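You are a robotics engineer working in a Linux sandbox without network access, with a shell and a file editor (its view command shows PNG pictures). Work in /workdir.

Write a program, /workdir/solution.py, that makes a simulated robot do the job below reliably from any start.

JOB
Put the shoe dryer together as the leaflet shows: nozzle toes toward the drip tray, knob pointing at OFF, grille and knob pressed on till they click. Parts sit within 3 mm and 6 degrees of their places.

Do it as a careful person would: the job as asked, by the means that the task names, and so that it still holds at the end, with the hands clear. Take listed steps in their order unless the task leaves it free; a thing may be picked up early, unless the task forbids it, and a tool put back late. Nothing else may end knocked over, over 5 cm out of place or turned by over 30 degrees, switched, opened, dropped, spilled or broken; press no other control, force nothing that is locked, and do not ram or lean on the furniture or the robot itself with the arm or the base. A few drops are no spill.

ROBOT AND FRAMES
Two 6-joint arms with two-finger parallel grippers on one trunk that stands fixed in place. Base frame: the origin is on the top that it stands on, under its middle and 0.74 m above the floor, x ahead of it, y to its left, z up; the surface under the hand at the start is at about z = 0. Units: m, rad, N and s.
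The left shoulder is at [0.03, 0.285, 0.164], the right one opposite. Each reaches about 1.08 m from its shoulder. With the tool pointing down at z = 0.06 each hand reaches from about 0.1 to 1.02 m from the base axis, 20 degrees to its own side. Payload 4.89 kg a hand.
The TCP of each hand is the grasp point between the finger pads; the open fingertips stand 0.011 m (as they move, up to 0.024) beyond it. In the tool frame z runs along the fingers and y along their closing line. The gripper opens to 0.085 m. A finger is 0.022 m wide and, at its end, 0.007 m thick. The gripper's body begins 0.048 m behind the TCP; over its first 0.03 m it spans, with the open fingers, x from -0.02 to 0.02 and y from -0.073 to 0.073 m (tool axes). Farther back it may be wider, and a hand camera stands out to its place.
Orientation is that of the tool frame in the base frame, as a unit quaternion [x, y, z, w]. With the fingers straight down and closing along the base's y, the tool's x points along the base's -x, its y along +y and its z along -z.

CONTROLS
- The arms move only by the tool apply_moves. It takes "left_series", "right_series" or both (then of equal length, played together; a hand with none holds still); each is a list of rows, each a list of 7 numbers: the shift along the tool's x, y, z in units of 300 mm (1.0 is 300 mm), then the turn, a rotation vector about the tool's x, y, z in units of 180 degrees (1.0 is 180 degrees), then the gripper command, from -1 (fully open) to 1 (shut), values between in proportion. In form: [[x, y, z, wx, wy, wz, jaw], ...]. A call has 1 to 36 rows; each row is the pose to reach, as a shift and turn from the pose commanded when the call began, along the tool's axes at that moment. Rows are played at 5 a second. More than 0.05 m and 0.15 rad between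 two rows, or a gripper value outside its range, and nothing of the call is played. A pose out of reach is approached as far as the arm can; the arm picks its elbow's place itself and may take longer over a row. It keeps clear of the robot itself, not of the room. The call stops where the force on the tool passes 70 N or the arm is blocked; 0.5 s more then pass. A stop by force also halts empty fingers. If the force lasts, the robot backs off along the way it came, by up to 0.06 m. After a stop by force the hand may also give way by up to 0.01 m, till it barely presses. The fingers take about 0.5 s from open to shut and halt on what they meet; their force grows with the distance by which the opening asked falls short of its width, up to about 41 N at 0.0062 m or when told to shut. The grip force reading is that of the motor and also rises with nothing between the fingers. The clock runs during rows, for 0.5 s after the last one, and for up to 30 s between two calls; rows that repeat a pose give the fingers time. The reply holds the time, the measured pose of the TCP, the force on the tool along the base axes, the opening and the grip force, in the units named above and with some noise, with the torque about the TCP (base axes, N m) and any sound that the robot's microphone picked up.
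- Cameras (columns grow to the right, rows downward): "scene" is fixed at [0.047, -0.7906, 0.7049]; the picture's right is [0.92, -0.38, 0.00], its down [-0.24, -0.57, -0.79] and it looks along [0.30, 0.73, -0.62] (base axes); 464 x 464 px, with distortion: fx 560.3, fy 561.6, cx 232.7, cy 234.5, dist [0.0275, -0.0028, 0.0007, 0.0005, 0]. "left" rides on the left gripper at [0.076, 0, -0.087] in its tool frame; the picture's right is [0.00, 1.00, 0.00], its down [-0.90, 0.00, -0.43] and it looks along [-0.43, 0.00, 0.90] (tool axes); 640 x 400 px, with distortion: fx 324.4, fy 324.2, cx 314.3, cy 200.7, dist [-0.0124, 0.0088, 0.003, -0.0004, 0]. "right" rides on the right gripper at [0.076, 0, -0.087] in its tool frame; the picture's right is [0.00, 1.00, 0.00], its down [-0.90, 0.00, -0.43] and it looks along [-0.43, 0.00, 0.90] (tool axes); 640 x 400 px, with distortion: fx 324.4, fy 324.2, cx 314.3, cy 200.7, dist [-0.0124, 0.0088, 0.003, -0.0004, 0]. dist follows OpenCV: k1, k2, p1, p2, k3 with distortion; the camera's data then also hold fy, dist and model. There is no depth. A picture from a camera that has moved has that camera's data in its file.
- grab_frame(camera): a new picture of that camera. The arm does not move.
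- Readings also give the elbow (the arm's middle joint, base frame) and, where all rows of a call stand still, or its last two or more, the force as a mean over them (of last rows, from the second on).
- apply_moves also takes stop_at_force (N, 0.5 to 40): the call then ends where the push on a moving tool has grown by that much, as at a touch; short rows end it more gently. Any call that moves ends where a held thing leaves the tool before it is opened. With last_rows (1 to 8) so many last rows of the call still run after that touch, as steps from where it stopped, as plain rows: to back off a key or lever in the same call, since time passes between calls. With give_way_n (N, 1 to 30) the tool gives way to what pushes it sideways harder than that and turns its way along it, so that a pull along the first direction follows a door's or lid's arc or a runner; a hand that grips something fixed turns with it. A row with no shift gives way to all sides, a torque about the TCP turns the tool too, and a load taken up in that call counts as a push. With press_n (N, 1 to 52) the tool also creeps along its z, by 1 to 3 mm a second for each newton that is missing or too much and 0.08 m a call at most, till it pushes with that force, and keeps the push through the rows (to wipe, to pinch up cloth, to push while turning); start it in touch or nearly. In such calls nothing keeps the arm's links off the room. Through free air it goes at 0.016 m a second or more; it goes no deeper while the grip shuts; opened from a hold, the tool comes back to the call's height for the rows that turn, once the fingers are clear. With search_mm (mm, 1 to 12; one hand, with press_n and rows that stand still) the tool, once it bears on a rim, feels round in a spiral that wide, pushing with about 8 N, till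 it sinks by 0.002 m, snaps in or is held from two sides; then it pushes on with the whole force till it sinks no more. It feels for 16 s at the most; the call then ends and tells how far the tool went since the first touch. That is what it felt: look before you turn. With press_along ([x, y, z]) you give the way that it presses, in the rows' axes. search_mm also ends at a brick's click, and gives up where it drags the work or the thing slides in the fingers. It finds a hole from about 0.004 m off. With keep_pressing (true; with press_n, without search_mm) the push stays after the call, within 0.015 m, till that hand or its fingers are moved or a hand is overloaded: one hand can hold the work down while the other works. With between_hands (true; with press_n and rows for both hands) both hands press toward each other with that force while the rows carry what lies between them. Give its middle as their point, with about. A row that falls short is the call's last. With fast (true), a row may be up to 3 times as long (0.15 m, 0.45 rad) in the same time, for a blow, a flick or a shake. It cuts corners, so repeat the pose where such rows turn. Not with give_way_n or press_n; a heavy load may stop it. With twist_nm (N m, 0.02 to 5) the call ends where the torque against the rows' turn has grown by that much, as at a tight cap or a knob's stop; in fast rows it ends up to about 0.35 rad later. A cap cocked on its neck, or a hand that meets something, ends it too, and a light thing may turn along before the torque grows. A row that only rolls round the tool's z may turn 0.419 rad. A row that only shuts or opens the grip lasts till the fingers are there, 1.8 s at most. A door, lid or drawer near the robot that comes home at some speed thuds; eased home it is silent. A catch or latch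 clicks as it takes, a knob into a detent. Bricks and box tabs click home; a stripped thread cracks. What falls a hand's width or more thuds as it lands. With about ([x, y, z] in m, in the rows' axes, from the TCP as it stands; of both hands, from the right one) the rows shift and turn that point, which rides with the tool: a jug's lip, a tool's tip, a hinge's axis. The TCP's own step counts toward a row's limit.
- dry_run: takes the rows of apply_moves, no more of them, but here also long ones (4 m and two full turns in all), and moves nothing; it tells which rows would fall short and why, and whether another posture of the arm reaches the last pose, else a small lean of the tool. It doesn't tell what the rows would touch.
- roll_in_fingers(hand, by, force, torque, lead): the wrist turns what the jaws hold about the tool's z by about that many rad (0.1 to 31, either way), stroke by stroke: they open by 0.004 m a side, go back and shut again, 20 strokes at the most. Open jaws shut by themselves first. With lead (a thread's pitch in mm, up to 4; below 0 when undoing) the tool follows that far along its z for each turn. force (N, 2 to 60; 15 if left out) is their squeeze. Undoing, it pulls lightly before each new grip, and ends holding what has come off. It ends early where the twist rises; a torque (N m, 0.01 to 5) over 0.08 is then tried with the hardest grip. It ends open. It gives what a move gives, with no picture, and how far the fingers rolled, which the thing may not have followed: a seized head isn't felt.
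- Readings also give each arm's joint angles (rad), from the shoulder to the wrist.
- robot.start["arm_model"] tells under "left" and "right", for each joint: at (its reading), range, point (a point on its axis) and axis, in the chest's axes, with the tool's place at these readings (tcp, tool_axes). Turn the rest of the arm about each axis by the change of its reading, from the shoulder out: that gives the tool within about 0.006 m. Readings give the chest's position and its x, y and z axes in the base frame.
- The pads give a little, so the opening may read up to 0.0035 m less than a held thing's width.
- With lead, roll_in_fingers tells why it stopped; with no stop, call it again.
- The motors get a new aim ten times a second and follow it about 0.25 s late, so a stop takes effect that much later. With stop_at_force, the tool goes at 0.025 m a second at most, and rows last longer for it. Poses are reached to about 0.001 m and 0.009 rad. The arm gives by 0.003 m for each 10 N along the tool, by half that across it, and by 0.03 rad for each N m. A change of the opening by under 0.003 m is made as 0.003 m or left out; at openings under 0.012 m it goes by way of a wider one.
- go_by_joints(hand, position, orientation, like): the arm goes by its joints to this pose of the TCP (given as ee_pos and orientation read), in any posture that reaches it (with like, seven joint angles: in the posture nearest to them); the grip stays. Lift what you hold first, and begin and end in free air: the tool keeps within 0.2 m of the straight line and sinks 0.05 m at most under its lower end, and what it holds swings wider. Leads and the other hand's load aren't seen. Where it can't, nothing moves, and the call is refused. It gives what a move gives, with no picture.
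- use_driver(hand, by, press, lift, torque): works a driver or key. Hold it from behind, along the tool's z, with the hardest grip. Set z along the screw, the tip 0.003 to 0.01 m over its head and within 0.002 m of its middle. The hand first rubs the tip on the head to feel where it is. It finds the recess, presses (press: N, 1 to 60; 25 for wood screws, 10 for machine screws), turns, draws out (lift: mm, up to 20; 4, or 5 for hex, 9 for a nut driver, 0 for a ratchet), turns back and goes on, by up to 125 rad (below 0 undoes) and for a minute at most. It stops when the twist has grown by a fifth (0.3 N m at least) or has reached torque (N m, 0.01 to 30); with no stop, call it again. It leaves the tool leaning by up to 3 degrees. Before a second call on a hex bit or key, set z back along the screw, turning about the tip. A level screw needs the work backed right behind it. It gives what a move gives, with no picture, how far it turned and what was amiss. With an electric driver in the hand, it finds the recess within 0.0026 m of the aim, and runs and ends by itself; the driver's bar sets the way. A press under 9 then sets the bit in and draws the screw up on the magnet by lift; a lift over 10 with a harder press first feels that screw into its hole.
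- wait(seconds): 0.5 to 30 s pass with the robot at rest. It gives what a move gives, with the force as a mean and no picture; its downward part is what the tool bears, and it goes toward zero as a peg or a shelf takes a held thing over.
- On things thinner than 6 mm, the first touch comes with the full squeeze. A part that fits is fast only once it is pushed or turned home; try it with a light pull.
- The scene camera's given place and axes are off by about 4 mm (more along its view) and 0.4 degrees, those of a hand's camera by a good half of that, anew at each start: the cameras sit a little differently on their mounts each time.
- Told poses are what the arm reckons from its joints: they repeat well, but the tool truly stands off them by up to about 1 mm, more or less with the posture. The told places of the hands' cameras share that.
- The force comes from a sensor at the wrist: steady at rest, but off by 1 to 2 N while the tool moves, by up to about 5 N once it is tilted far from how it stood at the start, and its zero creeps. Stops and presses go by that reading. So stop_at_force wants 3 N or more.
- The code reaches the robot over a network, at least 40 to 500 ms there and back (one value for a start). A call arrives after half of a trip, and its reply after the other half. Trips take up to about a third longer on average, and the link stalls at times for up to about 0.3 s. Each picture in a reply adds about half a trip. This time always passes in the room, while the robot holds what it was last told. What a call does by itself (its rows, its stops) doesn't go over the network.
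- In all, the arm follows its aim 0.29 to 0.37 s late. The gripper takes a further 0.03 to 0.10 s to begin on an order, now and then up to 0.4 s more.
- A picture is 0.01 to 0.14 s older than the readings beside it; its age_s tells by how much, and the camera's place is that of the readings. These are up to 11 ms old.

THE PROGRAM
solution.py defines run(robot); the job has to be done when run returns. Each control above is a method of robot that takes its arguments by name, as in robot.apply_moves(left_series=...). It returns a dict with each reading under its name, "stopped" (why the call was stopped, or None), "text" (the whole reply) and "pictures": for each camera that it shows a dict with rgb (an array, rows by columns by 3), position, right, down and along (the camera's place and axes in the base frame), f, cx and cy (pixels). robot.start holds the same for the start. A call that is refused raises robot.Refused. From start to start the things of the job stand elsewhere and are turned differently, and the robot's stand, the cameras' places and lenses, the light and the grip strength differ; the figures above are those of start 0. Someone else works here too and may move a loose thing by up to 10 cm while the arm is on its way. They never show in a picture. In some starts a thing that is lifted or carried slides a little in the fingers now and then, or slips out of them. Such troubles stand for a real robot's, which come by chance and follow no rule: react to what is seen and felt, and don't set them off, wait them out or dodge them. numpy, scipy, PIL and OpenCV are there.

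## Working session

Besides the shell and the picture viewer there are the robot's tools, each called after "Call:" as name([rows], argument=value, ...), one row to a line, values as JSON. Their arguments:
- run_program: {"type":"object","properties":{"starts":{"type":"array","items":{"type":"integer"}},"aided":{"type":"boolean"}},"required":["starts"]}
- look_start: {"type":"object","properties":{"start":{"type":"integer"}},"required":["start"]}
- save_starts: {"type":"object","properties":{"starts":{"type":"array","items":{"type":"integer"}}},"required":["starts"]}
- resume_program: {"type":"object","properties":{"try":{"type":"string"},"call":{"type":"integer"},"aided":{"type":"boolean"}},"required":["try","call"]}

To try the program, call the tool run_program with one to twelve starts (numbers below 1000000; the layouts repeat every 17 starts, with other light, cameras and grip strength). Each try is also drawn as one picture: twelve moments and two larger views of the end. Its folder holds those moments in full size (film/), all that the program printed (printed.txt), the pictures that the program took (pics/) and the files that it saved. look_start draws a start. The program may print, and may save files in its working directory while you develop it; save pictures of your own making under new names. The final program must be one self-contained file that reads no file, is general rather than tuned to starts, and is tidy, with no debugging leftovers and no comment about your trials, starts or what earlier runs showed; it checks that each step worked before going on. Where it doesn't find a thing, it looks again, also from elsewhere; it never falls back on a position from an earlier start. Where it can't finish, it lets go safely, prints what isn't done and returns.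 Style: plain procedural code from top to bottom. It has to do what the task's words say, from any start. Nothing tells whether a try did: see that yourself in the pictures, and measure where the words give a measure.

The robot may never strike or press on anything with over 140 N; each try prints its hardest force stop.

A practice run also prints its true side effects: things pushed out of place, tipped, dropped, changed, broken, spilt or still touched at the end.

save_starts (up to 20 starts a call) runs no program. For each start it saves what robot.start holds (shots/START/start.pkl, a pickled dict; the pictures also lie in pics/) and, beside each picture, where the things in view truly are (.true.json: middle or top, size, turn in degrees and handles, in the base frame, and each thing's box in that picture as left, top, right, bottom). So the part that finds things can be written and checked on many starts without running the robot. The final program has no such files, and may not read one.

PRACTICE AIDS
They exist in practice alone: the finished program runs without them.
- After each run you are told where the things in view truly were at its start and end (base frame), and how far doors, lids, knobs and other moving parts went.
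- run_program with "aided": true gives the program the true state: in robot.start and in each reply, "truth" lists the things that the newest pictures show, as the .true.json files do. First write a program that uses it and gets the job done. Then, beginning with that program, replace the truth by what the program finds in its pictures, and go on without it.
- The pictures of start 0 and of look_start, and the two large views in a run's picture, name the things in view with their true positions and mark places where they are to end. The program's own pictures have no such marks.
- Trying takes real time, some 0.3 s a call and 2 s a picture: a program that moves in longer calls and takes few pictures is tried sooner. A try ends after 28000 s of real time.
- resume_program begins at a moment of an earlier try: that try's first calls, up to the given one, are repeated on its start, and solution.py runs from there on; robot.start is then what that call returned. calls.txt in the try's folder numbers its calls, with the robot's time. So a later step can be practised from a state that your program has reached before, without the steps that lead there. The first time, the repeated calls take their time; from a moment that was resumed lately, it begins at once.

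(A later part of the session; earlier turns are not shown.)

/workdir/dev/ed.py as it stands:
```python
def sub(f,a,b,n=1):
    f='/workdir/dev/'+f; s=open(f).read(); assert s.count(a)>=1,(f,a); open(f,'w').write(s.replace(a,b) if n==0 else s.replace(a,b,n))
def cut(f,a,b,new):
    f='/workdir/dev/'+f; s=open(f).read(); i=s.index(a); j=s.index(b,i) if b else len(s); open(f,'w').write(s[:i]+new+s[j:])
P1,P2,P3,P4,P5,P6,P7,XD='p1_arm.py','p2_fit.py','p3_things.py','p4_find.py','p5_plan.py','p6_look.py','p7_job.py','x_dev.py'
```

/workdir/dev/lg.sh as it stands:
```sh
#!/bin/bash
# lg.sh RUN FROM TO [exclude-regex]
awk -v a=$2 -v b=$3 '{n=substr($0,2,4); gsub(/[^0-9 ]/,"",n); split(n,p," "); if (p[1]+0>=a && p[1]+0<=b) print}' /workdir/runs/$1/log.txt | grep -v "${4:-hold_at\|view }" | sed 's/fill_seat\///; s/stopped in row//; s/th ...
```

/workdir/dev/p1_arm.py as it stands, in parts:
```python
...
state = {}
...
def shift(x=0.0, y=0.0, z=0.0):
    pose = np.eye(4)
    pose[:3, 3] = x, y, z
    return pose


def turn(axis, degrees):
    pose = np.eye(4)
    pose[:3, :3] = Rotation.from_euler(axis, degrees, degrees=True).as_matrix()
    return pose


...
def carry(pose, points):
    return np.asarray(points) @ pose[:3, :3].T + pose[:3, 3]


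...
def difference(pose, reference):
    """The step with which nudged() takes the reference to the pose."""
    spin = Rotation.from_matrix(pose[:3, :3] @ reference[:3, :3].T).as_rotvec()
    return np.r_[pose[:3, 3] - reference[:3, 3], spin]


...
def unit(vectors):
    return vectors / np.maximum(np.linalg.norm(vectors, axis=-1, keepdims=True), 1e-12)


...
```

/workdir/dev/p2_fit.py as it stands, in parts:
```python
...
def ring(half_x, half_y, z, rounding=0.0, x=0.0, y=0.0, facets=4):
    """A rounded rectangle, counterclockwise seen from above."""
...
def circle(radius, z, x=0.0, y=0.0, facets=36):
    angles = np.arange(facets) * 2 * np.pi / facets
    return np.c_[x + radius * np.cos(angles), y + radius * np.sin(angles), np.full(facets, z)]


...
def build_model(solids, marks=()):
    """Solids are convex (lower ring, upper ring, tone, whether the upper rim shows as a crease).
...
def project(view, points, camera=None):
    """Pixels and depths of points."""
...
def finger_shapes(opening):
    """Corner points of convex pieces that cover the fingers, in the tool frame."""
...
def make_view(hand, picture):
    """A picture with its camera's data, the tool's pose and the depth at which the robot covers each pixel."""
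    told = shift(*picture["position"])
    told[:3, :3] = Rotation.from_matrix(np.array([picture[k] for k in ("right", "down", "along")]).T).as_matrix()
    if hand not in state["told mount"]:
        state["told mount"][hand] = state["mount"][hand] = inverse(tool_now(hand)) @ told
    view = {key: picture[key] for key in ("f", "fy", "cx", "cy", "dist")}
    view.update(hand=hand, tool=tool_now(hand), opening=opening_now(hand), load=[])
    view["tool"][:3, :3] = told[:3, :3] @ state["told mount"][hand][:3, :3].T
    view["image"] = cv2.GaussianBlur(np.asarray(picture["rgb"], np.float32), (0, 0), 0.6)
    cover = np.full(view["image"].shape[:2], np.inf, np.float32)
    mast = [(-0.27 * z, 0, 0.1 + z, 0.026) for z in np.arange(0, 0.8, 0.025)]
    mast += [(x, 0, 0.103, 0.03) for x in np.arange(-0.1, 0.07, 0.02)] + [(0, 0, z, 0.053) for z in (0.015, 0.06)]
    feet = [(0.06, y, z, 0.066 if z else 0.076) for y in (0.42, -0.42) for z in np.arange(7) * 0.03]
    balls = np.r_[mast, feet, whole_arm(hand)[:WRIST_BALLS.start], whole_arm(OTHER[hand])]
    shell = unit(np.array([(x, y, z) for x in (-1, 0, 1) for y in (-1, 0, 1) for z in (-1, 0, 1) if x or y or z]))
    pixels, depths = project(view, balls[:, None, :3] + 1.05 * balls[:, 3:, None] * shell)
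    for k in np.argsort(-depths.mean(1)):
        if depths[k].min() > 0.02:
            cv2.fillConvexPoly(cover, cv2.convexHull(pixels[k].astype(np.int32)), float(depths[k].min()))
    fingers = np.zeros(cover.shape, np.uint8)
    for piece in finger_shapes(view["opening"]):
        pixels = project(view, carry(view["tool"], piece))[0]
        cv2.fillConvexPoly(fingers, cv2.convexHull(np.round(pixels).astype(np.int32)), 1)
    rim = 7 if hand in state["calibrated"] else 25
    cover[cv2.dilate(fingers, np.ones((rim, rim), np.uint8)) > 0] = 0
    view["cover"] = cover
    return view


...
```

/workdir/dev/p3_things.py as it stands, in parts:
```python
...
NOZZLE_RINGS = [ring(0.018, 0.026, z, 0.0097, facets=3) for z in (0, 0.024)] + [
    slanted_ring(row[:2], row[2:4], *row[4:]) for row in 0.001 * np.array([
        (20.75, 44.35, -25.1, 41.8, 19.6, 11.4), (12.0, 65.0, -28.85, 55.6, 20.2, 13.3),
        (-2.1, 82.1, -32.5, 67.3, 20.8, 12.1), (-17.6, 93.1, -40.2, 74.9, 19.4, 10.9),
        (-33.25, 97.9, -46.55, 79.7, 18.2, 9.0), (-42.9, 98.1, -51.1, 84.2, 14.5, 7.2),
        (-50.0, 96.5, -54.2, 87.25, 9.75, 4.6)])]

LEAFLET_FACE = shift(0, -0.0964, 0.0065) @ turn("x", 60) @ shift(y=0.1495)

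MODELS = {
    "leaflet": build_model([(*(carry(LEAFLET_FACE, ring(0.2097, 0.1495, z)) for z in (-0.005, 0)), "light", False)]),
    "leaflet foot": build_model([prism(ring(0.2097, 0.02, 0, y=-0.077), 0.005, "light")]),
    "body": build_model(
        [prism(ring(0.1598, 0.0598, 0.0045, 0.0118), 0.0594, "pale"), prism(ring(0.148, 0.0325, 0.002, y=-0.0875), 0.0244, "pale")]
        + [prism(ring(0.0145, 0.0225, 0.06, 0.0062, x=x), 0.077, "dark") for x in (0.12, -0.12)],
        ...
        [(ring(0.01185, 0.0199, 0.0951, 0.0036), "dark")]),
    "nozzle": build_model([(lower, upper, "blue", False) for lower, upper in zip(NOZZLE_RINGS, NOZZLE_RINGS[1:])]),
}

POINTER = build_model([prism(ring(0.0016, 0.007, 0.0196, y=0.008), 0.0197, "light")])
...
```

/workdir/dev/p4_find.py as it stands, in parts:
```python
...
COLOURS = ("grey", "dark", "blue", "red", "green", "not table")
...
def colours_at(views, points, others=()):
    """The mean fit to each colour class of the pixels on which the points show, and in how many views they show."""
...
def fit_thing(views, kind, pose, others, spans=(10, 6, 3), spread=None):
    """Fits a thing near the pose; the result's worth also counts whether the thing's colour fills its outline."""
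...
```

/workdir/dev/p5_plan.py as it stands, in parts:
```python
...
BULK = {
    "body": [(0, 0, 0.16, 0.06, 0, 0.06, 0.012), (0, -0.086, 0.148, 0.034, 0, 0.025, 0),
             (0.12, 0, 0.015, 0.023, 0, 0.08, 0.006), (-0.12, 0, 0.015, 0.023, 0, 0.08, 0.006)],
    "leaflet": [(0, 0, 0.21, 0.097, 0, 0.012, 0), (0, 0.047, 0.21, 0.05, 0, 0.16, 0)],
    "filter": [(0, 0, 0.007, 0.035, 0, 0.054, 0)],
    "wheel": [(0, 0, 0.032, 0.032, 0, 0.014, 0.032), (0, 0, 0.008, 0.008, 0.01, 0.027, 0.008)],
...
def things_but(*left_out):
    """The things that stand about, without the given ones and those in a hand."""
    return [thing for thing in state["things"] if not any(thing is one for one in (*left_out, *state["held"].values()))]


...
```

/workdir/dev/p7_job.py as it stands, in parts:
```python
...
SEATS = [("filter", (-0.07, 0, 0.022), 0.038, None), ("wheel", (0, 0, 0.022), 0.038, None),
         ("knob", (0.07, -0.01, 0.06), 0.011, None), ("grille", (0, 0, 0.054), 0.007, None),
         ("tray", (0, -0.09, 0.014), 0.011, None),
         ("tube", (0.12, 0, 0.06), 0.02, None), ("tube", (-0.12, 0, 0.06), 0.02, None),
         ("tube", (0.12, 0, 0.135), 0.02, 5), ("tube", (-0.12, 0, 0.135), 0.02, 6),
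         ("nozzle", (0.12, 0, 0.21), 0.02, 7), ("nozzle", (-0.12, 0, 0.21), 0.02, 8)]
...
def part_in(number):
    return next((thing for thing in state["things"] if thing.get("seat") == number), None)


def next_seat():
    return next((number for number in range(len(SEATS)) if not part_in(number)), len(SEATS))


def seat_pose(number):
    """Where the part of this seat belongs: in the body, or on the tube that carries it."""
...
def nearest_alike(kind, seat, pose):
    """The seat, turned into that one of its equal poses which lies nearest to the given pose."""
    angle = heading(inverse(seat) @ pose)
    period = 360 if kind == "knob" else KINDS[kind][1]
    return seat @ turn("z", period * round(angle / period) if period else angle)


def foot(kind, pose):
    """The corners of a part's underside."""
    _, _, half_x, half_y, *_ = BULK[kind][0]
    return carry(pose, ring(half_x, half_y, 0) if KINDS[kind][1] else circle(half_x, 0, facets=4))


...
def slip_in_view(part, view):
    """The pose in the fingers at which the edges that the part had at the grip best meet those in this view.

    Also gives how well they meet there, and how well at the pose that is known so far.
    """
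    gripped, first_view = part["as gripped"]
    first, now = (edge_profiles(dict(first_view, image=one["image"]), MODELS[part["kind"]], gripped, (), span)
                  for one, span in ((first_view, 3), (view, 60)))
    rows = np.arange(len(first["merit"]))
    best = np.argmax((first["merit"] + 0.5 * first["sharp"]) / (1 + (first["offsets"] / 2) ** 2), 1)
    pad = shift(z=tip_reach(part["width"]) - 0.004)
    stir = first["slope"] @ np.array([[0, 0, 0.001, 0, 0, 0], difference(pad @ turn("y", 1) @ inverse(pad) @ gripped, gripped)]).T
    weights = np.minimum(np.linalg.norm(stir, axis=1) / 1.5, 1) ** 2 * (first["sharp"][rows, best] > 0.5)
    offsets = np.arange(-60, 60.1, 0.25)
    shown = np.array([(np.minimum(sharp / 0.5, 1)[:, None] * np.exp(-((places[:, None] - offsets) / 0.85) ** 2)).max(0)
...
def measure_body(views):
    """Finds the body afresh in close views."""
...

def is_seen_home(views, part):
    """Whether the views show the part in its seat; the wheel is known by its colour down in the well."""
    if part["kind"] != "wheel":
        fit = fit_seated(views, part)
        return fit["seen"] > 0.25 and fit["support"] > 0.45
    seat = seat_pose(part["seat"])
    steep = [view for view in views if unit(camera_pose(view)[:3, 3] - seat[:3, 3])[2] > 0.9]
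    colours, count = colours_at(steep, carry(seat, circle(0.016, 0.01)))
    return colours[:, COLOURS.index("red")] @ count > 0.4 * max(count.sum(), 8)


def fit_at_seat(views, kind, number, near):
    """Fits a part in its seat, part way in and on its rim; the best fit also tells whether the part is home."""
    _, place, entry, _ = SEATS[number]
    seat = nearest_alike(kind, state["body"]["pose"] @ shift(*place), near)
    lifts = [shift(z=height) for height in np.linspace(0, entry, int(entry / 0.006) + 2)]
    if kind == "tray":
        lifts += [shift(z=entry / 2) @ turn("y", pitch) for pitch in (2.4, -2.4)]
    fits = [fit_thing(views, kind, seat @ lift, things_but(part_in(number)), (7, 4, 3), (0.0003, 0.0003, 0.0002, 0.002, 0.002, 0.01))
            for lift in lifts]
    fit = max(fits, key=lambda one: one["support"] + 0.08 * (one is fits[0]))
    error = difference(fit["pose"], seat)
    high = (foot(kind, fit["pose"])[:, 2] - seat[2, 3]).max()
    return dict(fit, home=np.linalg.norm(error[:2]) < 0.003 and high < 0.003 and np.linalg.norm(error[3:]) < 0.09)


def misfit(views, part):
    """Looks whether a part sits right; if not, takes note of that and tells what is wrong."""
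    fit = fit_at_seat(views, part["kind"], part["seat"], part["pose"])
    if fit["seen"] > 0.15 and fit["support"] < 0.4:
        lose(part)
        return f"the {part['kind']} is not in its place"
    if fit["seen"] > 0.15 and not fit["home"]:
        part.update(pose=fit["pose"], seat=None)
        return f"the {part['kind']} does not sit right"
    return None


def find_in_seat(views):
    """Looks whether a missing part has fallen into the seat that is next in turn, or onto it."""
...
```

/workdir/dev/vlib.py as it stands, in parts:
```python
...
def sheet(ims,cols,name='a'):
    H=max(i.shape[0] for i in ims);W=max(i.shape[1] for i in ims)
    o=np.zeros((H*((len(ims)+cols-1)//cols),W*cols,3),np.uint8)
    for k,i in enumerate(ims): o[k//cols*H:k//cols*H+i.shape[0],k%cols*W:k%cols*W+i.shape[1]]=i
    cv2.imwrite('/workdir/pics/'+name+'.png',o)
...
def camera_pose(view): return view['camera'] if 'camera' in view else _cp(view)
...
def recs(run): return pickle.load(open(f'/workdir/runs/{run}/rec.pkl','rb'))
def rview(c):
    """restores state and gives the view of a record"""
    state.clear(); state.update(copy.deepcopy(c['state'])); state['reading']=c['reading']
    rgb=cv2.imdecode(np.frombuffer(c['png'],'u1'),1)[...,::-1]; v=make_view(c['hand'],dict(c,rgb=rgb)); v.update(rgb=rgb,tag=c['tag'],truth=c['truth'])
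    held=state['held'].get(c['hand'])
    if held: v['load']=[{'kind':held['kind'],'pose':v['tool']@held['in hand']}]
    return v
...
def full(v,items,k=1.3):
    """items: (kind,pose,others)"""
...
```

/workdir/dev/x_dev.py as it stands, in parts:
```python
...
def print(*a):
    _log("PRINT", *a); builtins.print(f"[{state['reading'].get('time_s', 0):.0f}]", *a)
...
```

```bash
cd /workdir && python3 - <<'E'
exec(open('dev/ed.py').read())
cut(P2,'    fingers = np.zeros(cover.shape','    view["cover"] = cover','''    for piece in finger_shapes(view["opening"]):
        pixels, depths = project(view, carry(view["tool"], piece))
        shape = cv2.fillConvexPoly(np.zeros(cover.shape, np.uint8), cv2.convexHull(np.round(pixels).astype(np.int32)), 1)
        shape = cv2.dilate(shape, np.ones((7, 7) if hand in state["calibrated"] else (25, 25), np.uint8)) > 0
        cover[shape] = np.minimum(cover[shape], depths.min())
''')
sub(P3,'''    "nozzle": build_model([(lower, upper, "blue", False) for lower, upper in zip(NOZZLE_RINGS, NOZZLE_RINGS[1:])]),
}
''','''    "nozzle": build_model(NOZZLE_SOLIDS),
}

# From as near as the fingers, the nozzle's vents show too.
NEAR_MODELS = dict(MODELS, nozzle=build_model(NOZZLE_SOLIDS, [
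    (carry(shift(0, y, z) @ turn("x", -slope), ring(0.0102, 0.0011, 0)), "dark") for y, z, slope in (
        (0.0152, 0.0574, 65), (0.0095, 0.0681, 55), (0.0022, 0.0768, 48), (-0.0058, 0.0848, 38), (-0.0153, 0.0912, 28), (-0.025, 0.0956, 18))]))
''')
sub(P3,'''
LEAFLET_FACE =''','''NOZZLE_SOLIDS = [(lower, upper, "blue", False) for lower, upper in zip(NOZZLE_RINGS, NOZZLE_RINGS[1:])]

LEAFLET_FACE =''')
sub(P7,'image=one["image"]), MODELS[','image=one["image"]), NEAR_MODELS[')
E
cat > dev/t2.py <<'E'
exec(open('/workdir/dev/vlib.py').read())
ims=[]; MODELS['nozzle']=NEAR_MODELS['nozzle']
for run,idx in (('018_start37',(86,)),('018_start36',(72,77)),('018_start41',(76,))):
    R=recs(run)
    for i in idx:
        v=rview(R[i]); h=v['hand']; part=state['held'][h]
        G=part['in hand']
        v=dict(v,tool=np.eye(4),load=[])
        ims.append(full(v,[('nozzle',G,())],1.6)[200:640,280:740])
sheet(ims,2)
E
OMP_NUM_THREADS=1 python3 dev/t2.py
```

```text
(no output)
```

View /workdir/pics/a.png

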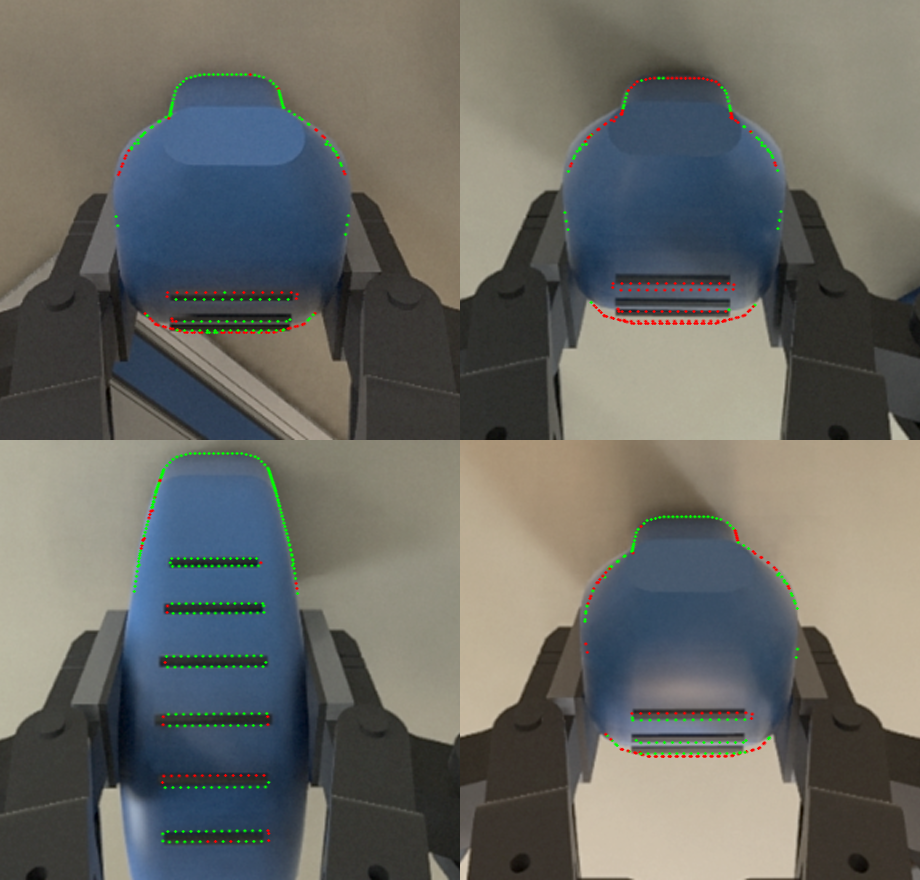

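```bash
cd /workdir && export OMP_NUM_THREADS=1 OPENBLAS_NUM_THREADS=1
(python3 dev/t_held3.py 018_start{34,35,36,37,38,41} > /tmp/a.txt & python3 dev/t_held3.py 018_start{43,44,45,46,47,48} > /tmp/b.txt; wait; cat /tmp/a.txt /tmp/b.txt | grep  "nozzle\|BAD" | grep -v "^44.*tray")
```

```text
34 41 tray true [-0.3 -0.4] 0 est [0.6 6.2] 2.5 s 0.55 0.28 CH BAD 0.1s
34 58 tube true [-1.4  3.4] 0 est [0.2 1.7] -0.5 s 0.58 0.13 CH BAD 0.6s
34 79 nozzle true [ 0.5 -2.9] 2 est [ 1.1 -2.9] -1.5 s 0.65 0.42 CH  0.5s
34 80 nozzle true [ 1.  -3.3] 2 est [ 0.9 -2.7] -1.5 s 0.68 0.47  BAD 0.5s
36 74 nozzle true [-0.1 -3. ] 2 est [ 0.3 -1.6] 1.0 s 0.55 0.30 CH  0.5s
36 78 nozzle true [-2.5 -5.7] 3 est [-2.3 -5.1] 2.5 s 0.51 0.05 CH  0.7s
36 79 nozzle true [-2.6 -5.7] 3 est [-2.3 -5.1] 2.0 s 0.54 0.06 CH  0.6s
37 87 nozzle true [ 2.8 -8.4] 4 est [-0.2 -1.1] -2.0 s 0.50 0.17 CH BAD 0.4s
37 88 nozzle true [ 2.6 -7.7] 3 est [-0.2 -1.1] -2.0 s 0.48 0.17 CH BAD 0.5s
37 99 nozzle true [ 1.4 -5.3] 2 est [ 0.1 -1.2] -2.0 s 0.55 0.20 CH BAD 0.4s
37 100 nozzle true [ 2.  -5.5] 0 est [ 0.1 -1.2] -2.0 s 0.54 0.20 CH BAD 0.5s
37 101 nozzle true [ 1.6 -5.8] 1 est [-0.1 -0.9] -2.0 s 0.57 0.22 CH BAD 0.5s
37 102 nozzle true [ 1.5 -5.8] 1 est [ 0.1 -1.2] -2.0 s 0.58 0.18 CH BAD 0.4s
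38 45 tray true [-0.6  2.8] 3 est [ 0.1 -1.3] 0.5 s 0.59 0.16 CH BAD 0.1s
38 46 tray true [-0.2  2.6] 1 est [ 0.2 -0.2] 1.5 s 0.71 0.12 CH BAD 0.1s
38 47 tray true [-0.7  3. ] 2 est [0.2 0. ] 2.0 s 0.67 0.29 CH BAD 0.1s
38 48 tray true [0.2 3.6] 2 est [ 0.2 -0.7] 1.5 s 0.63 0.25 CH BAD 0.1s
38 49 tray true [-0.2  3. ] 1 est [0.2 0.3] 2.0 s 0.66 0.25 CH BAD 0.1s
45 79 nozzle true [ 1.4 -4.7] 2 est [ 1.1 -4.3] -2.0 s 0.64 0.31 CH  0.6s
45 80 nozzle true [ 1.5 -5.5] 1 est [ 1.1 -4.3] -2.0 s 0.64 0.31 CH  0.7s
```

```bash
cd /workdir && cat > dev/t_insp.py <<'E'
exec(open('/workdir/dev/vlib.py').read())
import collections
out=collections.defaultdict(list)
for run in sys.argv[1:]:
    R=recs(run); idx=[i for i,c in enumerate(R) if 'inspect' in c['tag']][-3:]
    V=[rview(R[i]) for i in idx]; measure_body(V)
    for n,s in enumerate(SEATS):
        p=part_in(n); k=s[0]
        if k=='wheel': continue
        seat=nearest_alike(k,state['body']['pose']@shift(*s[1]),p['pose'])
        t0=time.time()
        f=fit_thing(V,k,seat,things_but(p),(9,6,4,3),(.002,.002,.002,.04,.04,.04))
        e=difference(f['pose'],seat); high=(foot(k,f['pose'])[:,2]-seat[2,3])
        out[k].append(f"{run[-2:]}:{f['support']:.2f} xy{np.linalg.norm(e[:2])*1000:.1f} z{high.min()*1000:.1f}..{high.max()*1000:.1f} t{np.degrees(np.linalg.norm(e[3:5])):.1f} y{np.degrees(e[5]):.1f}")
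for k in out: print(k,' | '.join(out[k]))
E
export OMP_NUM_THREADS=1 OPENBLAS_NUM_THREADS=1; python3 dev/t_insp.py $(cd runs; ls -d 018_*)
```

```text
Traceback (most recent call last):
  File "/workdir/dev/t_insp.py", line 10, in <module>
    seat=nearest_alike(k,state['body']['pose']@shift(*s[1]),p['pose'])
                                                            ~^^^^^^^^
TypeError: 'NoneType' object is not subscriptable
```

```bash
cd /workdir && grep -c "view.*inspect" runs/018_*/log.txt; grep "view" runs/018_start34/log.txt | tail -4
```

```text
runs/018_start34/log.txt:3
runs/018_start35/log.txt:3
runs/018_start36/log.txt:3
runs/018_start37/log.txt:12
runs/018_start38/log.txt:6
runs/018_start41/log.txt:3
runs/018_start43/log.txt:3
runs/018_start44/log.txt:3
runs/018_start45/log.txt:6
runs/018_start46/log.txt:3
runs/018_start47/log.txt:3
runs/018_start48/log.txt:3
[347  716.3]      view 81 right fill_seat age 0.043
[352  729.3]      view 82 left inspect/look_around/look age 0.023
[354  732.4]      view 83 left inspect/look_around/look age 0.043
[357  741.4]      view 84 right inspect/look_around/look age 0.046
```

```bash
cd /workdir && sed -i "s/        if k=='wheel': continue/        if p is None: print(run,n,[(t['kind'],t.get('seat')) for t in state['things']]); continue\n        if k=='wheel': continue/" dev/t_insp.py; export OMP_NUM_THREADS=1 OPENBLAS_NUM_THREADS=1; python3 dev/t_insp.py $(cd runs; ls -d 018_*)
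```

```text
018_start45 10 [('body', None), ('leaflet', None), ('tray', 4), ('nozzle', 9), ('wheel', 1), ('filter', 0), ('grille', 3), ('tube', 5), ('tube', 8), ('tube', 6), ('tube', 7), ('knob', 2), ('nozzle', None)]
filter 34:0.94 xy1.1 z-2.2..-1.4 t0.6 y0.4 | 35:0.95 xy1.0 z-0.8..-0.4 t1.2 y0.7 | 36:0.91 xy1.0 z-1.6..-0.8 t0.7 y0.5 | 37:0.81 xy0.6 z-1.0..-0.5 t0.4 y0.0 | 38:0.90 xy0.9 z-1.6..-0.8 t0.6 y0.4 | 41:0.82 xy0.6 z-0.5..-0.1 t0.4 y0.4 | 43:0.91 xy0.5 z-1.3..-0.9 t0.7 y0.6 | 44:0.92 xy0.7 z-0.7..0.0 t1.5 y0.1 | 45:0.95 xy0.8 z0.9..1.3 t0.3 y-0.0 | 46:0.92 xy1.3 z-1.5..-0.8 t0.6 y0.2 | 47:0.94 xy0.9 z-0.8..-0.3 t0.9 y-0.1 | 48:0.89 xy1.3 z-1.7..-0.6 t0.9 y0.0
knob 34:0.95 xy0.3 z-0.6..-0.4 t0.3 y-1.8 | 35:0.93 xy0.2 z-0.8..-0.6 t0.3 y-0.2 | 36:0.96 xy0.3 z-0.8..-0.6 t0.4 y-1.1 | 37:0.95 xy0.4 z-0.3..0.0 t0.6 y0.0 | 38:0.91 xy0.2 z-1.1..-0.9 t0.4 y-0.6 | 41:0.94 xy0.6 z-0.3..0.1 t0.9 y-0.3 | 43:0.95 xy0.5 z-1.1..-0.7 t1.0 y0.0 | 44:0.96 xy0.1 z-0.7..-0.3 t0.7 y0.7 | 45:0.95 xy0.7 z0.9..1.2 t0.6 y0.4 | 46:0.93 xy0.1 z-0.7..-0.6 t0.2 y0.7 | 47:0.93 xy0.0 z-0.5..-0.3 t0.4 y0.7 | 48:0.96 xy0.1 z-0.5..-0.3 t0.3 y0.4
grille 34:0.95 xy0.3 z-1.0..0.7 t1.4 y-0.3 | 35:0.94 xy0.2 z-0.7..0.8 t1.4 y-0.0 | 36:0.94 xy0.1 z-0.8..0.1 t0.8 y0.4 | 37:0.95 xy0.3 z-0.2..1.0 t1.1 y-0.1 | 38:0.94 xy0.3 z-1.3..0.6 t1.5 y0.0 | 41:0.95 xy0.4 z-0.2..1.2 t1.1 y0.8 | 43:0.94 xy0.3 z-1.0..0.3 t1.0 y0.3 | 44:0.95 xy0.3 z-0.6..-0.1 t0.4 y0.6 | 45:0.93 xy0.7 z0.5..1.9 t1.0 y0.1 | 46:0.95 xy0.1 z-0.6..0.8 t1.3 y0.8 | 47:0.94 xy0.2 z-0.5..1.0 t1.4 y-0.2 | 48:0.95 xy0.1 z-0.5..0.6 t0.8 y-0.0
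tray 34:0.89 xy1.6 z-2.4..0.2 t0.7 y0.4 | 35:0.94 xy1.5 z-1.2..-1.0 t0.2 y-0.2 | 36:0.96 xy1.1 z-2.0..-0.1 t1.6 y-0.1 | 37:0.94 xy1.0 z-0.5..-0.1 t0.2 y-0.0 | 38:0.90 xy1.5 z-1.8..-1.2 t0.2 y-0.1 | 41:0.97 xy0.9 z-3.4..1.9 t2.5 y-0.3 | 43:0.95 xy1.3 z-3.1..-0.5 t1.0 y0.1 | 44:0.96 xy0.8 z-3.2..0.8 t1.3 y0.3 | 45:0.91 xy1.9 z-2.2..1.7 t1.0 y0.1 | 46:0.95 xy1.9 z-1.4..-0.4 t1.0 y0.0 | 47:0.96 xy1.2 z-1.7..-0.8 t0.8 y0.2 | 48:0.95 xy1.4 z-1.1..-0.2 t0.5 y0.2
tube 34:0.64 xy0.7 z-0.0..0.6 t0.7 y-1.8 | 34:0.67 xy1.0 z-1.3..-0.5 t0.9 y0.7 | 34:0.76 xy1.3 z-1.0..-0.2 t0.7 y-0.4 | 34:0.74 xy0.4 z-0.5..-0.3 t0.2 y0.7 | 35:0.70 xy0.3 z-0.0..0.3 t0.3 y-0.6 | 35:0.65 xy0.8 z-0.5..-0.0 t0.5 y1.1 | 35:0.78 xy0.2 z-0.0..0.3 t0.3 y-0.2 | 35:0.71 xy0.3 z-0.1..0.0 t0.1 y0.6 | 36:0.62 xy0.5 z-1.3..-1.0 t0.3 y-0.6 | 36:0.62 xy0.9 z-1.1..-0.6 t0.5 y1.1 | 36:0.73 xy0.3 z-0.3..0.0 t0.3 y-0.1 | 36:0.71 xy0.4 z-1.1..-0.6 t0.4 y0.8 | 37:0.62 xy0.5 z0.6..0.9 t0.3 y-1.2 | 37:0.64 xy1.4 z-1.0..-0.8 t0.2 y0.8 | 37:0.78 xy0.6 z0.1..0.3 t0.2 y-0.4 | 37:0.71 xy0.3 z-0.3..0.1 t0.3 y1.0 | 38:0.63 xy0.4 z0.6..0.7 t0.2 y-1.0 | 38:0.66 xy1.4 z-1.9..-1.6 t0.3 y0.6 | 38:0.75 xy0.3 z-0.3..-0.2 t0.3 y-0.9 | 38:0.69 xy0.1 z-1.3..-1.0 t0.3 y0.3 | 41:0.68 xy0.4 z-0.7..-0.2 t0.5 y-0.8 | 41:0.73 xy1.0 z-0.9..-0.8 t0.2 y0.4 | 41:0.75 xy0.6 z0.1..0.4 t0.3 y-0.3 | 41:0.72 xy0.5 z-0.6..-0.1 t0.5 y-0.6 | 43:0.61 xy0.4 z0.5..0.8 t0.2 y-2.3 | 43:0.74 xy1.6 z-1.8..-1.5 t0.3 y0.5 | 43:0.66 xy0.8 z-0.3..0.0 t0.3 y-1.3 | 43:0.69 xy1.3 z-0.4..0.2 t0.6 y-0.6 | 44:0.68 xy0.2 z-0.1..0.0 t0.1 y-0.6 | 44:0.68 xy0.9 z-1.6..-1.5 t0.1 y-1.2 | 44:0.76 xy0.1 z-0.4..-0.2 t0.2 y0.2 | 44:0.70 xy0.1 z-0.3..0.1 t0.4 y1.2 | 45:0.70 xy0.6 z1.7..2.2 t0.4 y-0.8 | 45:0.68 xy1.0 z-0.7..-0.5 t0.3 y0.5 | 45:0.77 xy0.7 z0.8..1.1 t0.3 y0.1 | 45:0.77 xy0.7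 z-0.3..-0.0 t0.2 y0.1 | 46:0.68 xy0.5 z-0.2..0.0 t0.3 y-0.6 | 46:0.66 xy0.8 z-0.6..-0.3 t0.3 y1.8 | 46:0.77 xy0.8 z-0.3..-0.1 t0.3 y-0.6 | 46:0.70 xy0.4 z-0.5..-0.3 t0.2 y0.2 | 47:0.68 xy0.4 z-0.1..0.1 t0.3 y-0.7 | 47:0.67 xy1.2 z-1.2..-0.7 t0.7 y0.2 | 47:0.77 xy0.5 z-0.3..-0.2 t0.0 y0.1 | 47:0.71 xy0.2 z-0.3..0.2 t0.5 y0.6 | 48:0.75 xy0.1 z-0.1..0.5 t0.6 y-0.5 | 48:0.71 xy1.3 z-1.2..-1.0 t0.1 y0.1 | 48:0.78 xy0.9 z-0.1..0.6 t0.7 y-0.5 | 48:0.71 xy0.5 z-0.2..-0.1 t0.1 y0.4
nozzle 34:0.93 xy0.5 z-0.9..-0.7 t0.2 y0.2 | 34:0.91 xy0.2 z-0.8..-0.5 t0.2 y0.5 | 35:0.85 xy0.3 z-0.4..0.1 t0.5 y-0.4 | 35:0.96 xy0.4 z-0.1..0.0 t0.1 y0.0 | 36:0.89 xy0.4 z-0.5..-0.3 t0.1 y-1.1 | 36:0.78 xy0.4 z-0.1..1.7 t1.7 y0.3 | 37:0.91 xy0.9 z-0.1..0.3 t0.4 y-0.2 | 37:0.94 xy0.6 z-0.4..-0.4 t0.1 y0.6 | 38:0.84 xy0.3 z-0.5..-0.2 t0.3 y-0.2 | 38:0.93 xy0.2 z-1.0..-0.9 t0.2 y0.4 | 41:0.88 xy0.5 z-0.3..-0.2 t0.1 y0.2 | 41:0.91 xy0.4 z-0.4..-0.2 t0.2 y0.1 | 43:0.88 xy0.9 z-0.6..-0.3 t0.2 y-1.3 | 43:0.88 xy0.4 z-0.7..-0.5 t0.2 y-0.4 | 44:0.91 xy0.3 z-0.3..-0.2 t0.1 y0.1 | 44:0.91 xy0.9 z-0.8..-0.6 t0.2 y1.3 | 45:0.86 xy0.2 z0.3..0.8 t0.4 y-0.2 | 46:0.90 xy1.2 z-0.6..-0.1 t0.4 y0.4 | 46:0.92 xy0.7 z-0.8..-0.6 t0.2 y-1.1 | 47:0.90 xy0.3 z-0.3..-0.2 t0.1 y0.7 | 47:0.90 xy0.7 z-0.6..-0.3 t0.2 y0.9 | 48:0.91 xy0.1 z-0.3..0.3 t0.6 y-0.8 | 48:0.90 xy0.5 z-0.2..-0.1 t0.2 y-0.1
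```

```bash
cd /workdir && python3 - <<'E'
exec(open('dev/ed.py').read())
cut(P7,'def is_seen_home(','def misfit(','''def fit_at_seat(views, kind, number, near):
    """Fits a part in its seat, part way in, on its rim and cocked; the best fit also tells whether the part is home."""
    _, place, entry, _ = SEATS[number]
    seat = nearest_alike(kind, state["body"]["pose"] @ shift(*place), near)
    ways = [shift(z=height) for height in np.linspace(0, entry, int(entry / 0.006) + 2)]
    rise = 0.005 if kind == "tray" else 0.0025
    for axis, half in zip("yx", BULK[kind][0][2:4]):
        ways += [shift(z=rise) @ turn(axis, side * np.degrees(rise / half)) for side in (1, -1)]
    fits = [fit_thing(views, kind, seat @ way, things_but(part_in(number)), (7, 4, 3), (0.0005, 0.0005, 0.0003, 0.005, 0.005, 0.02))
            for way in ways]
    fit = max(fits, key=lambda one: one["support"] + 0.06 * (one is fits[0]))
    error = difference(fit["pose"], seat)
    high = (foot(kind, fit["pose"])[:, 2] - seat[2, 3]).max()
    return dict(fit, home=np.linalg.norm(error[:2]) < 0.0027 and high < 0.003 and np.linalg.norm(error[3:]) < 0.08)


def is_seen_home(views, part):
    """Whether the views show the part in its seat; the wheel is known by its colour down in the well."""
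    if part["kind"] != "wheel":
        fit = fit_at_seat(views, part["kind"], part["seat"], part["pose"])
        return fit["home"] and fit["seen"] > 0.25 and fit["support"] > 0.45
    seat = seat_pose(part["seat"])
    steep = [view for view in views if unit(camera_pose(view)[:3, 3] - seat[:3, 3])[2] > 0.9]
    colours, count = colours_at(steep, carry(seat, circle(0.016, 0.01)))
    return colours[:, COLOURS.index("red")] @ count > 0.4 * max(count.sum(), 8)


''')
E
cat > dev/t_insp.py <<'E'
exec(open('/workdir/dev/vlib.py').read())
import collections
out=collections.defaultdict(list)
def rep(run,V,n,tag):
    p=part_in(n); k=SEATS[n][0]
    if p is None or k=='wheel': return
    seat=nearest_alike(k,state['body']['pose']@shift(*SEATS[n][1]),p['pose'])
    f=fit_at_seat(V,k,n,p['pose']); e=difference(f['pose'],seat); high=(foot(k,f['pose'])[:,2]-seat[2,3])
    r=(f['support'],np.linalg.norm(e[:2])*1000,high.max()*1000,np.degrees(np.linalg.norm(e[3:])))
    if not f['home'] or f['support']<.45: print(run,tag,k,n,np.round(r,2))
    else: out[tag,k].append(r)
for run in sys.argv[1:]:
    R=recs(run); idx=[i for i,c in enumerate(R) if 'inspect' in c['tag']][-3:]
    for i,c in enumerate(R):
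        if c['tag']=='fill_seat':
            V=[rview(c)]; measure_body(V); rep(run,V,next_seat()-1,'one')
    V=[rview(R[i]) for i in idx]; measure_body(V)
    for n in (0,2,3,4,9,10): rep(run,V,n,'insp')
for k in sorted(out): a=np.array(out[k]); print(k,len(a),'min sup %.2f'%a[:,0].min(),'max',a[:,1:].max(0).round(1))
E
export OMP_NUM_THREADS=1 OPENBLAS_NUM_THREADS=1; (python3 dev/t_insp.py 018_start{34,35,36,37,38,41} > /tmp/a.txt & python3 dev/t_insp.py 018_start{43,44,45,46,47,48} > /tmp/b.txt; wait; cat /tmp/a.txt /tmp/b.txt)
```

```text
018_start36 one nozzle 10 [0.9  1.12 5.62 5.68]
018_start36 insp nozzle 10 [0.92 1.25 6.59 5.09]
018_start38 one tray 4 [ 0.97  3.03 10.96 12.76]
('insp', 'filter') 6 min sup 0.84 max [0.3 0.1 0.7]
('insp', 'grille') 6 min sup 0.94 max [0.4 0.4 0.4]
('insp', 'knob') 6 min sup 0.94 max [ 0.6 -0.   1.7]
('insp', 'nozzle') 11 min sup 0.84 max [0.8 0.2 0.9]
('insp', 'tray') 6 min sup 0.89 max [1.2 0.4 0.5]
('one', 'filter') 6 min sup 0.87 max [0.6 0.1 0.5]
('one', 'grille') 6 min sup 0.97 max [0.2 0.2 0.5]
('one', 'knob') 6 min sup 0.94 max [0.3 0.2 1.7]
('one', 'nozzle') 11 min sup 0.88 max [0.7 0.6 1. ]
('one', 'tray') 5 min sup 0.93 max [1.1 0.4 0.8]
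('one', 'tube') 24 min sup 0.67 max [0.7 0.4 0.5]
018_start44 one tray 4 [0.95 1.72 9.95 2.22]
('insp', 'filter') 6 min sup 0.85 max [0.5 0.3 0.5]
('insp', 'grille') 6 min sup 0.93 max [0.3 0.6 0.4]
('insp', 'knob') 6 min sup 0.93 max [0.5 0.4 0.9]
('insp', 'nozzle') 11 min sup 0.87 max [1.1 0.2 1.3]
('insp', 'tray') 6 min sup 0.92 max [1.2 0.4 0.4]
('one', 'filter') 6 min sup 0.95 max [0.6 0.2 0.5]
('one', 'grille') 6 min sup 0.96 max [0.3 0.2 0.4]
('one', 'knob') 6 min sup 0.83 max [0.5 0.2 0.7]
('one', 'nozzle') 12 min sup 0.84 max [0.9 0.5 1.6]
('one', 'tray') 5 min sup 0.95 max [0.8 0.5 0.5]
('one', 'tube') 24 min sup 0.63 max [0.7 0.4 1. ]
```

```bash
cd /workdir && for s in 38 44; do a=$(grep "SEAT 4" runs/018_start$s/log.txt | head -1 | cut -c2-4); b=$(grep "SEAT 5" runs/018_start$s/log.txt | head -1 | cut -c2-4); echo == $s; W=175 bash dev/lg.sh 018_start$s $((a+10)) $b "view \|follow\|  body \|hold_at\|thing\|take/" ; done | sed 's/insert\///; s/feel_in\///'
```

```text
== 38
[188 373.1] grip [-0.0,0.0,0.0] [-0.0,-0.0,-0.01] sup 0.75 seen 0.31 [202.7,212.1,0.0] yaw 25.2 tilt 0.0 TRUE [201.0,211.0,0.0] yaw 25.0 tilt 0
[193 380.1] held [0.44,0.0,4.06] [-0.0,1.5,0.0] [243.8,-47.1,114.7] yaw 89.8 tilt 1.5 TRUE [244.0,-48.0,110.0] yaw 90.0 tilt 3
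[195 383.3] held same [242.0,-47.4,38.6] yaw 90.3 tilt 0.4 TRUE [242.0,-49.0,37.0] yaw 90.0 tilt 1
[198 388.4] r glide 8 {'saf': 3.5} [222.9,-97.9,59.2] F [0.0,2.0,1.0] T [-0.04,-0.01,0.03] w 0.0028 STOP 7 
[199 390.1] r press 4 {'press_n': 6} [222.8,-97.5,58.5] F [0.17,2.45,3.18] T [-0.33,0.05,0.03] w 0.0028 
[200 390.1] held same [244.0,-47.0,18.0] yaw 89.8 tilt 0.5 TRUE [244.0,-48.0,14.0] yaw 90.0 tilt 2
[201 392.3] r press 4 {'press_n': 6} [222.7,-96.8,57.9] F [0.55,2.8,4.75] T [-0.19,-0.04,0.06] w 0.0028 
[202 392.3] held same [243.9,-46.1,17.6] yaw 90.0 tilt 0.5 TRUE [244.0,-48.0,14.0] yaw 90.0 tilt 2
[203 394.4] r press 4 {'press_n': 6} [222.7,-96.6,54.6] F [0.77,0.34,1.66] T [0.24,0.05,0.05] w 0.0028 
[204 394.4] held same [243.7,-45.3,15.0] yaw 90.0 tilt 0.6 TRUE [244.0,-47.0,14.0] yaw 90.0 tilt 1
[205 396.4] r let_go/set_jaws 2 [222.9,-96.4,53.5] F [0.85,0.29,0.73] T [-0.04,0.12,0.0] w 0.0148 
[206 399.1] r let_go 9 [222.1,-97.1,174.2] F [0.2,-0.4,0.1] T [0.06,0.03,0.0] w 0.0148 
[207 399.1] seated tray [0.0,-90.0,14.0] yaw -179.7 tilt 0.0 sup 0.82 seen 0.75 [242.9,-47.4,14.0] yaw 90.3 tilt 0.0 TRUE [244.0,-47.0,14.0] yaw 90.0 tilt 0
[207 399.1] SEAT 5 tube
[207 399.1] take tube [439.2,97.7,-0.0] yaw 136.2 tilt 0.0 right tilt 0 width 0.036 open 0.060 score 0.0361 goal [332.9,-167.4,60.0] yaw 90.0 tilt 0.0
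== 44
[151 269.1] grip [-0.09,-0.05,0.0] [-0.0,-0.0,-0.05] sup 0.89 seen 0.31 [130.8,266.5,0.0] yaw 0.4 tilt 0.0 TRUE [131.0,266.0,0.0] yaw 1.0 tilt 0
[156 277.4] ! measure_held the tray can't be made out in the fingers
[156 277.4] ! fill_seat the tray can't be made out in the fingers
[156 277.4] PRINT the tray can't be made out in the fingers
[156 277.4] RECOVER
[157 279.4] r recover/rise_clear/glide 2 {'saf': 12} [225.3,-90.9,174.4] F [-0.2,0.3,0.1] T [-0.08,0.0,-0.01] w 0.0027 
[160 286.9] r put_away/set_down/glide 2 [506.3,-447.3,154.0] F [0.1,0.2,-0.5] T [-0.01,0.04,0.01] w 0.0027 
[161 291.4] r put_away/set_down/glide 19 {'saf': 5} [506.2,-447.2,62.2] F [-0.8,0.2,3.5] T [-0.24,-0.44,0.01] w 0.0027 
[162 294.7] r put_away/set_down/glide 13 {'saf': 3} [506.1,-447.5,43.3] F [-1.4,0.8,3.1] T [-0.36,-0.55,0.0] w 0.0027 
[163 296.0] r set_down/let_go/set_jaws 2 [506.1,-447.4,41.7] F [-0.62,0.37,0.84] T [-0.07,-0.08,0.01] w 0.0149 
[164 298.4] r put_away/set_down/let_go 9 [506.1,-447.3,161.4] F [0.3,0.4,0.3] T [-0.06,0.04,-0.02] w 0.0149 
[164 298.4] SEAT 4 tray
[164 298.4] take tray [540.2,-491.1,0.0] yaw 150.0 tilt 0.0 right tilt 0 width 0.003 open 0.027 score 0.0351 goal [249.4,-42.2,14.0] yaw -92.8 tilt 0.0
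[173 309.6] grip [0.03,0.07,0.0] [-0.0,-0.0,0.02] sup 0.95 seen 0.31 [539.1,-490.2,0.0] yaw 150.0 tilt 0.0 TRUE [539.0,-491.0,0.0] yaw 150.0 tilt 0
[178 319.1] held [0.14,0.0,2.19] [0.0,0.5,0.0] [249.4,-41.8,118.9] yaw -92.9 tilt 0.4 TRUE [250.0,-42.0,120.0] yaw -93.0 tilt 0
[180 321.8] held same [249.1,-42.5,38.6] yaw -92.9 tilt 0.3 TRUE [249.0,-42.0,39.0] yaw -93.0 tilt 1
[183 325.8] r glide 8 {'saf': 3.5} [226.4,-90.8,61.6] F [0.2,1.0,0.6] T [-0.24,0.06,0.02] w 0.0027 STOP 5 
[184 327.3] r press 4 {'press_n': 6} [226.5,-90.7,61.2] F [-0.62,1.76,4.22] T [-0.51,0.09,0.01] w 0.0027 
[185 327.3] held same [250.0,-41.7,22.1] yaw -92.9 tilt 0.6 TRUE [250.0,-42.0,24.0] yaw -93.0 tilt 0
[186 329.1] r press 4 {'press_n': 6} [226.2,-90.7,60.7] F [-0.42,1.29,5.11] T [-0.59,-0.01,0.08] w 0.0027 
[187 329.1] held same [249.8,-41.8,21.5] yaw -92.9 tilt 0.8 TRUE [250.0,-41.0,23.0] yaw -93.0 tilt 0
[188 330.9] r press 4 {'press_n': 6} [226.1,-90.4,60.5] F [0.23,0.71,5.27] T [-0.69,0.0,0.08] w 0.0027 
[189 330.9] held same [249.6,-41.6,21.2] yaw -92.8 tilt 1.0 TRUE [250.0,-41.0,22.0] yaw -93.0 tilt 1
[190 334.0] r glide 10 {'saf': 10} [226.0,-90.7,87.3] F [-0.6,0.5,-1.1] T [-0.09,-0.05,-0.01] w 0.0027 
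[191 334.0] held same [249.2,-41.4,48.4] yaw -92.9 tilt 0.2 TRUE [250.0,-41.0,50.0] yaw -93.0 tilt 0
[193 335.4] held same [249.0,-42.0,39.3] yaw -92.9 tilt 0.2 TRUE [249.0,-42.0,40.0] yaw -93.0 tilt 0
[196 339.6] r glide 8 {'saf': 3.5} [226.4,-91.8,60.5] F [-0.4,0.7,0.1] T [-0.13,-0.01,0.06] w 0.0027 STOP 5 
[197 341.2] r press 4 {'press_n': 6} [226.5,-91.7,60.0] F [-1.35,0.91,4.32] T [-0.55,0.02,0.05] w 0.0027 
[198 341.2] held same [249.8,-42.9,20.5] yaw -92.7 tilt 1.0 TRUE [250.0,-43.0,21.0] yaw -93.0 tilt 1
[199 343.0] r press 4 {'press_n': 6} [226.3,-91.6,59.9] F [0.32,-0.82,5.18] T [-0.55,-0.01,0.07] w 0.0027 
[200 343.0] held same [249.6,-42.9,20.4] yaw -92.7 tilt 1.1 TRUE [250.0,-42.0,20.0] yaw -93.0 tilt 1
[201 344.8] r press 4 {'press_n': 6} [226.3,-92.0,60.0] F [0.12,1.87,5.62] T [-0.51,-0.01,0.04] w 0.0027 
[202 344.8] held same [249.6,-43.1,20.6] yaw -92.7 tilt 0.8 TRUE [250.0,-43.0,20.0] yaw -93.0 tilt 1
[203 346.6] r press 4 {'press_n': 6} [226.1,-91.9,59.7] F [0.46,-0.87,5.02] T [-0.51,-0.03,0.07] w 0.0027 
[204 346.6] held same [249.4,-43.2,20.1] yaw -92.7 tilt 1.1 TRUE [250.0,-43.0,19.0] yaw -93.0 tilt 1
[205 348.5] r press 4 {'press_n': 6} [226.2,-91.9,59.7] F [-1.1,0.54,5.55] T [-0.5,0.0,0.04] w 0.0027 
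[206 348.5] held same [249.4,-43.1,20.2] yaw -92.7 tilt 0.9 TRUE [250.0,-43.0,19.0] yaw -93.0 tilt 1
[207 350.3] r press 4 {'press_n': 6} [225.8,-92.1,59.6] F [1.22,0.58,5.21] T [-0.5,-0.06,0.09] w 0.0027 
[208 350.3] held same [249.2,-43.3,20.2] yaw -92.7 tilt 1.0 TRUE [249.0,-43.0,19.0] yaw -93.0 tilt 1
[209 352.2] r press 4 {'press_n': 6} [225.9,-92.2,59.4] F [-0.51,0.59,5.71] T [-0.51,0.0,0.02] w 0.0027 
[210 352.2] held same [249.2,-43.5,19.8] yaw -92.9 tilt 0.9 TRUE [250.0,-43.0,19.0] yaw -93.0 tilt 1
[211 355.4] r glide 11 {'saf': 10} [225.5,-92.7,87.5] F [0.0,0.0,-1.1] T [-0.03,0.01,-0.01] w 0.0027 
[212 355.4] held same [248.9,-43.5,48.6] yaw -92.9 tilt 0.2 TRUE [249.0,-43.0,49.0] yaw -93.0 tilt 0
[214 356.9] held [0.14,0.0,0.19] [0.0,0.5,-0.0] [249.5,-42.5,39.0] yaw -92.9 tilt 0.7 TRUE [250.0,-42.0,40.0] yaw -93.0 tilt 0
[217 360.9] r glide 8 {'saf': 3.5} [226.1,-91.8,61.1] F [0.1,0.6,1.4] T [-0.17,0.02,0.01] w 0.0027 STOP 5 
[218 362.4] r press 4 {'press_n': 6} [226.0,-91.8,60.6] F [-0.44,1.09,4.13] T [-0.51,0.03,-0.05] w 0.0027 
[219 362.4] held same [248.7,-42.4,21.5] yaw -92.4 tilt 0.6 TRUE [249.0,-42.0,22.0] yaw -92.0 tilt 0
[220 370.1] r press 4 {'press_n': 10,'search_mm': 4} [226.0,-88.8,50.6] F [0.12,0.42,7.15] T [-0.21,-0.01,0.0] w 0.0027 STOP 4 it sank and bears again,or is hel
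[220 370.1] time_s: 370.1 left_ee_pos: [0.5749,0.1211,0.6517] left_orientation: [0.139,0.911,-0.06,0.384] left_ft_force: [0.4,0.8,-0.9] left_mean force: [0.42,0.89,-0.76] left
[221 370.1] held [1.27,-0.0,-0.54] [0.0,4.0,-0.0] [249.2,-37.9,16.2] yaw -92.3 tilt 0.5 TRUE [250.0,-38.0,14.0] yaw -92.0 tilt 0
[222 371.8] r let_go/set_jaws 2 [226.0,-88.8,50.5] F [0.11,1.26,0.35] T [-0.21,0.01,0.03] w 0.0149 
[223 374.2] r let_go 9 [225.6,-89.1,170.2] F [0.2,1.0,0.3] T [-0.13,0.04,0.0] w 0.0149 
[224 374.2] seated tray [0.0,-89.8,14.0] yaw 0.2 tilt 0.0 sup 0.71 seen 0.37 [249.1,-42.2,14.0] yaw -92.6 tilt 0.0 TRUE [250.0,-38.0,14.0] yaw -92.0 tilt 0
[224 374.2] SEAT 5 tube
[224 374.2] take tube [161.6,115.4,0.0] yaw 153.3 tilt 0.0 right tilt 0 width 0.036 open 0.060 score 0.0360 goal [332.9,-166.5,60.0] yaw 87.2 tilt 0.0
```

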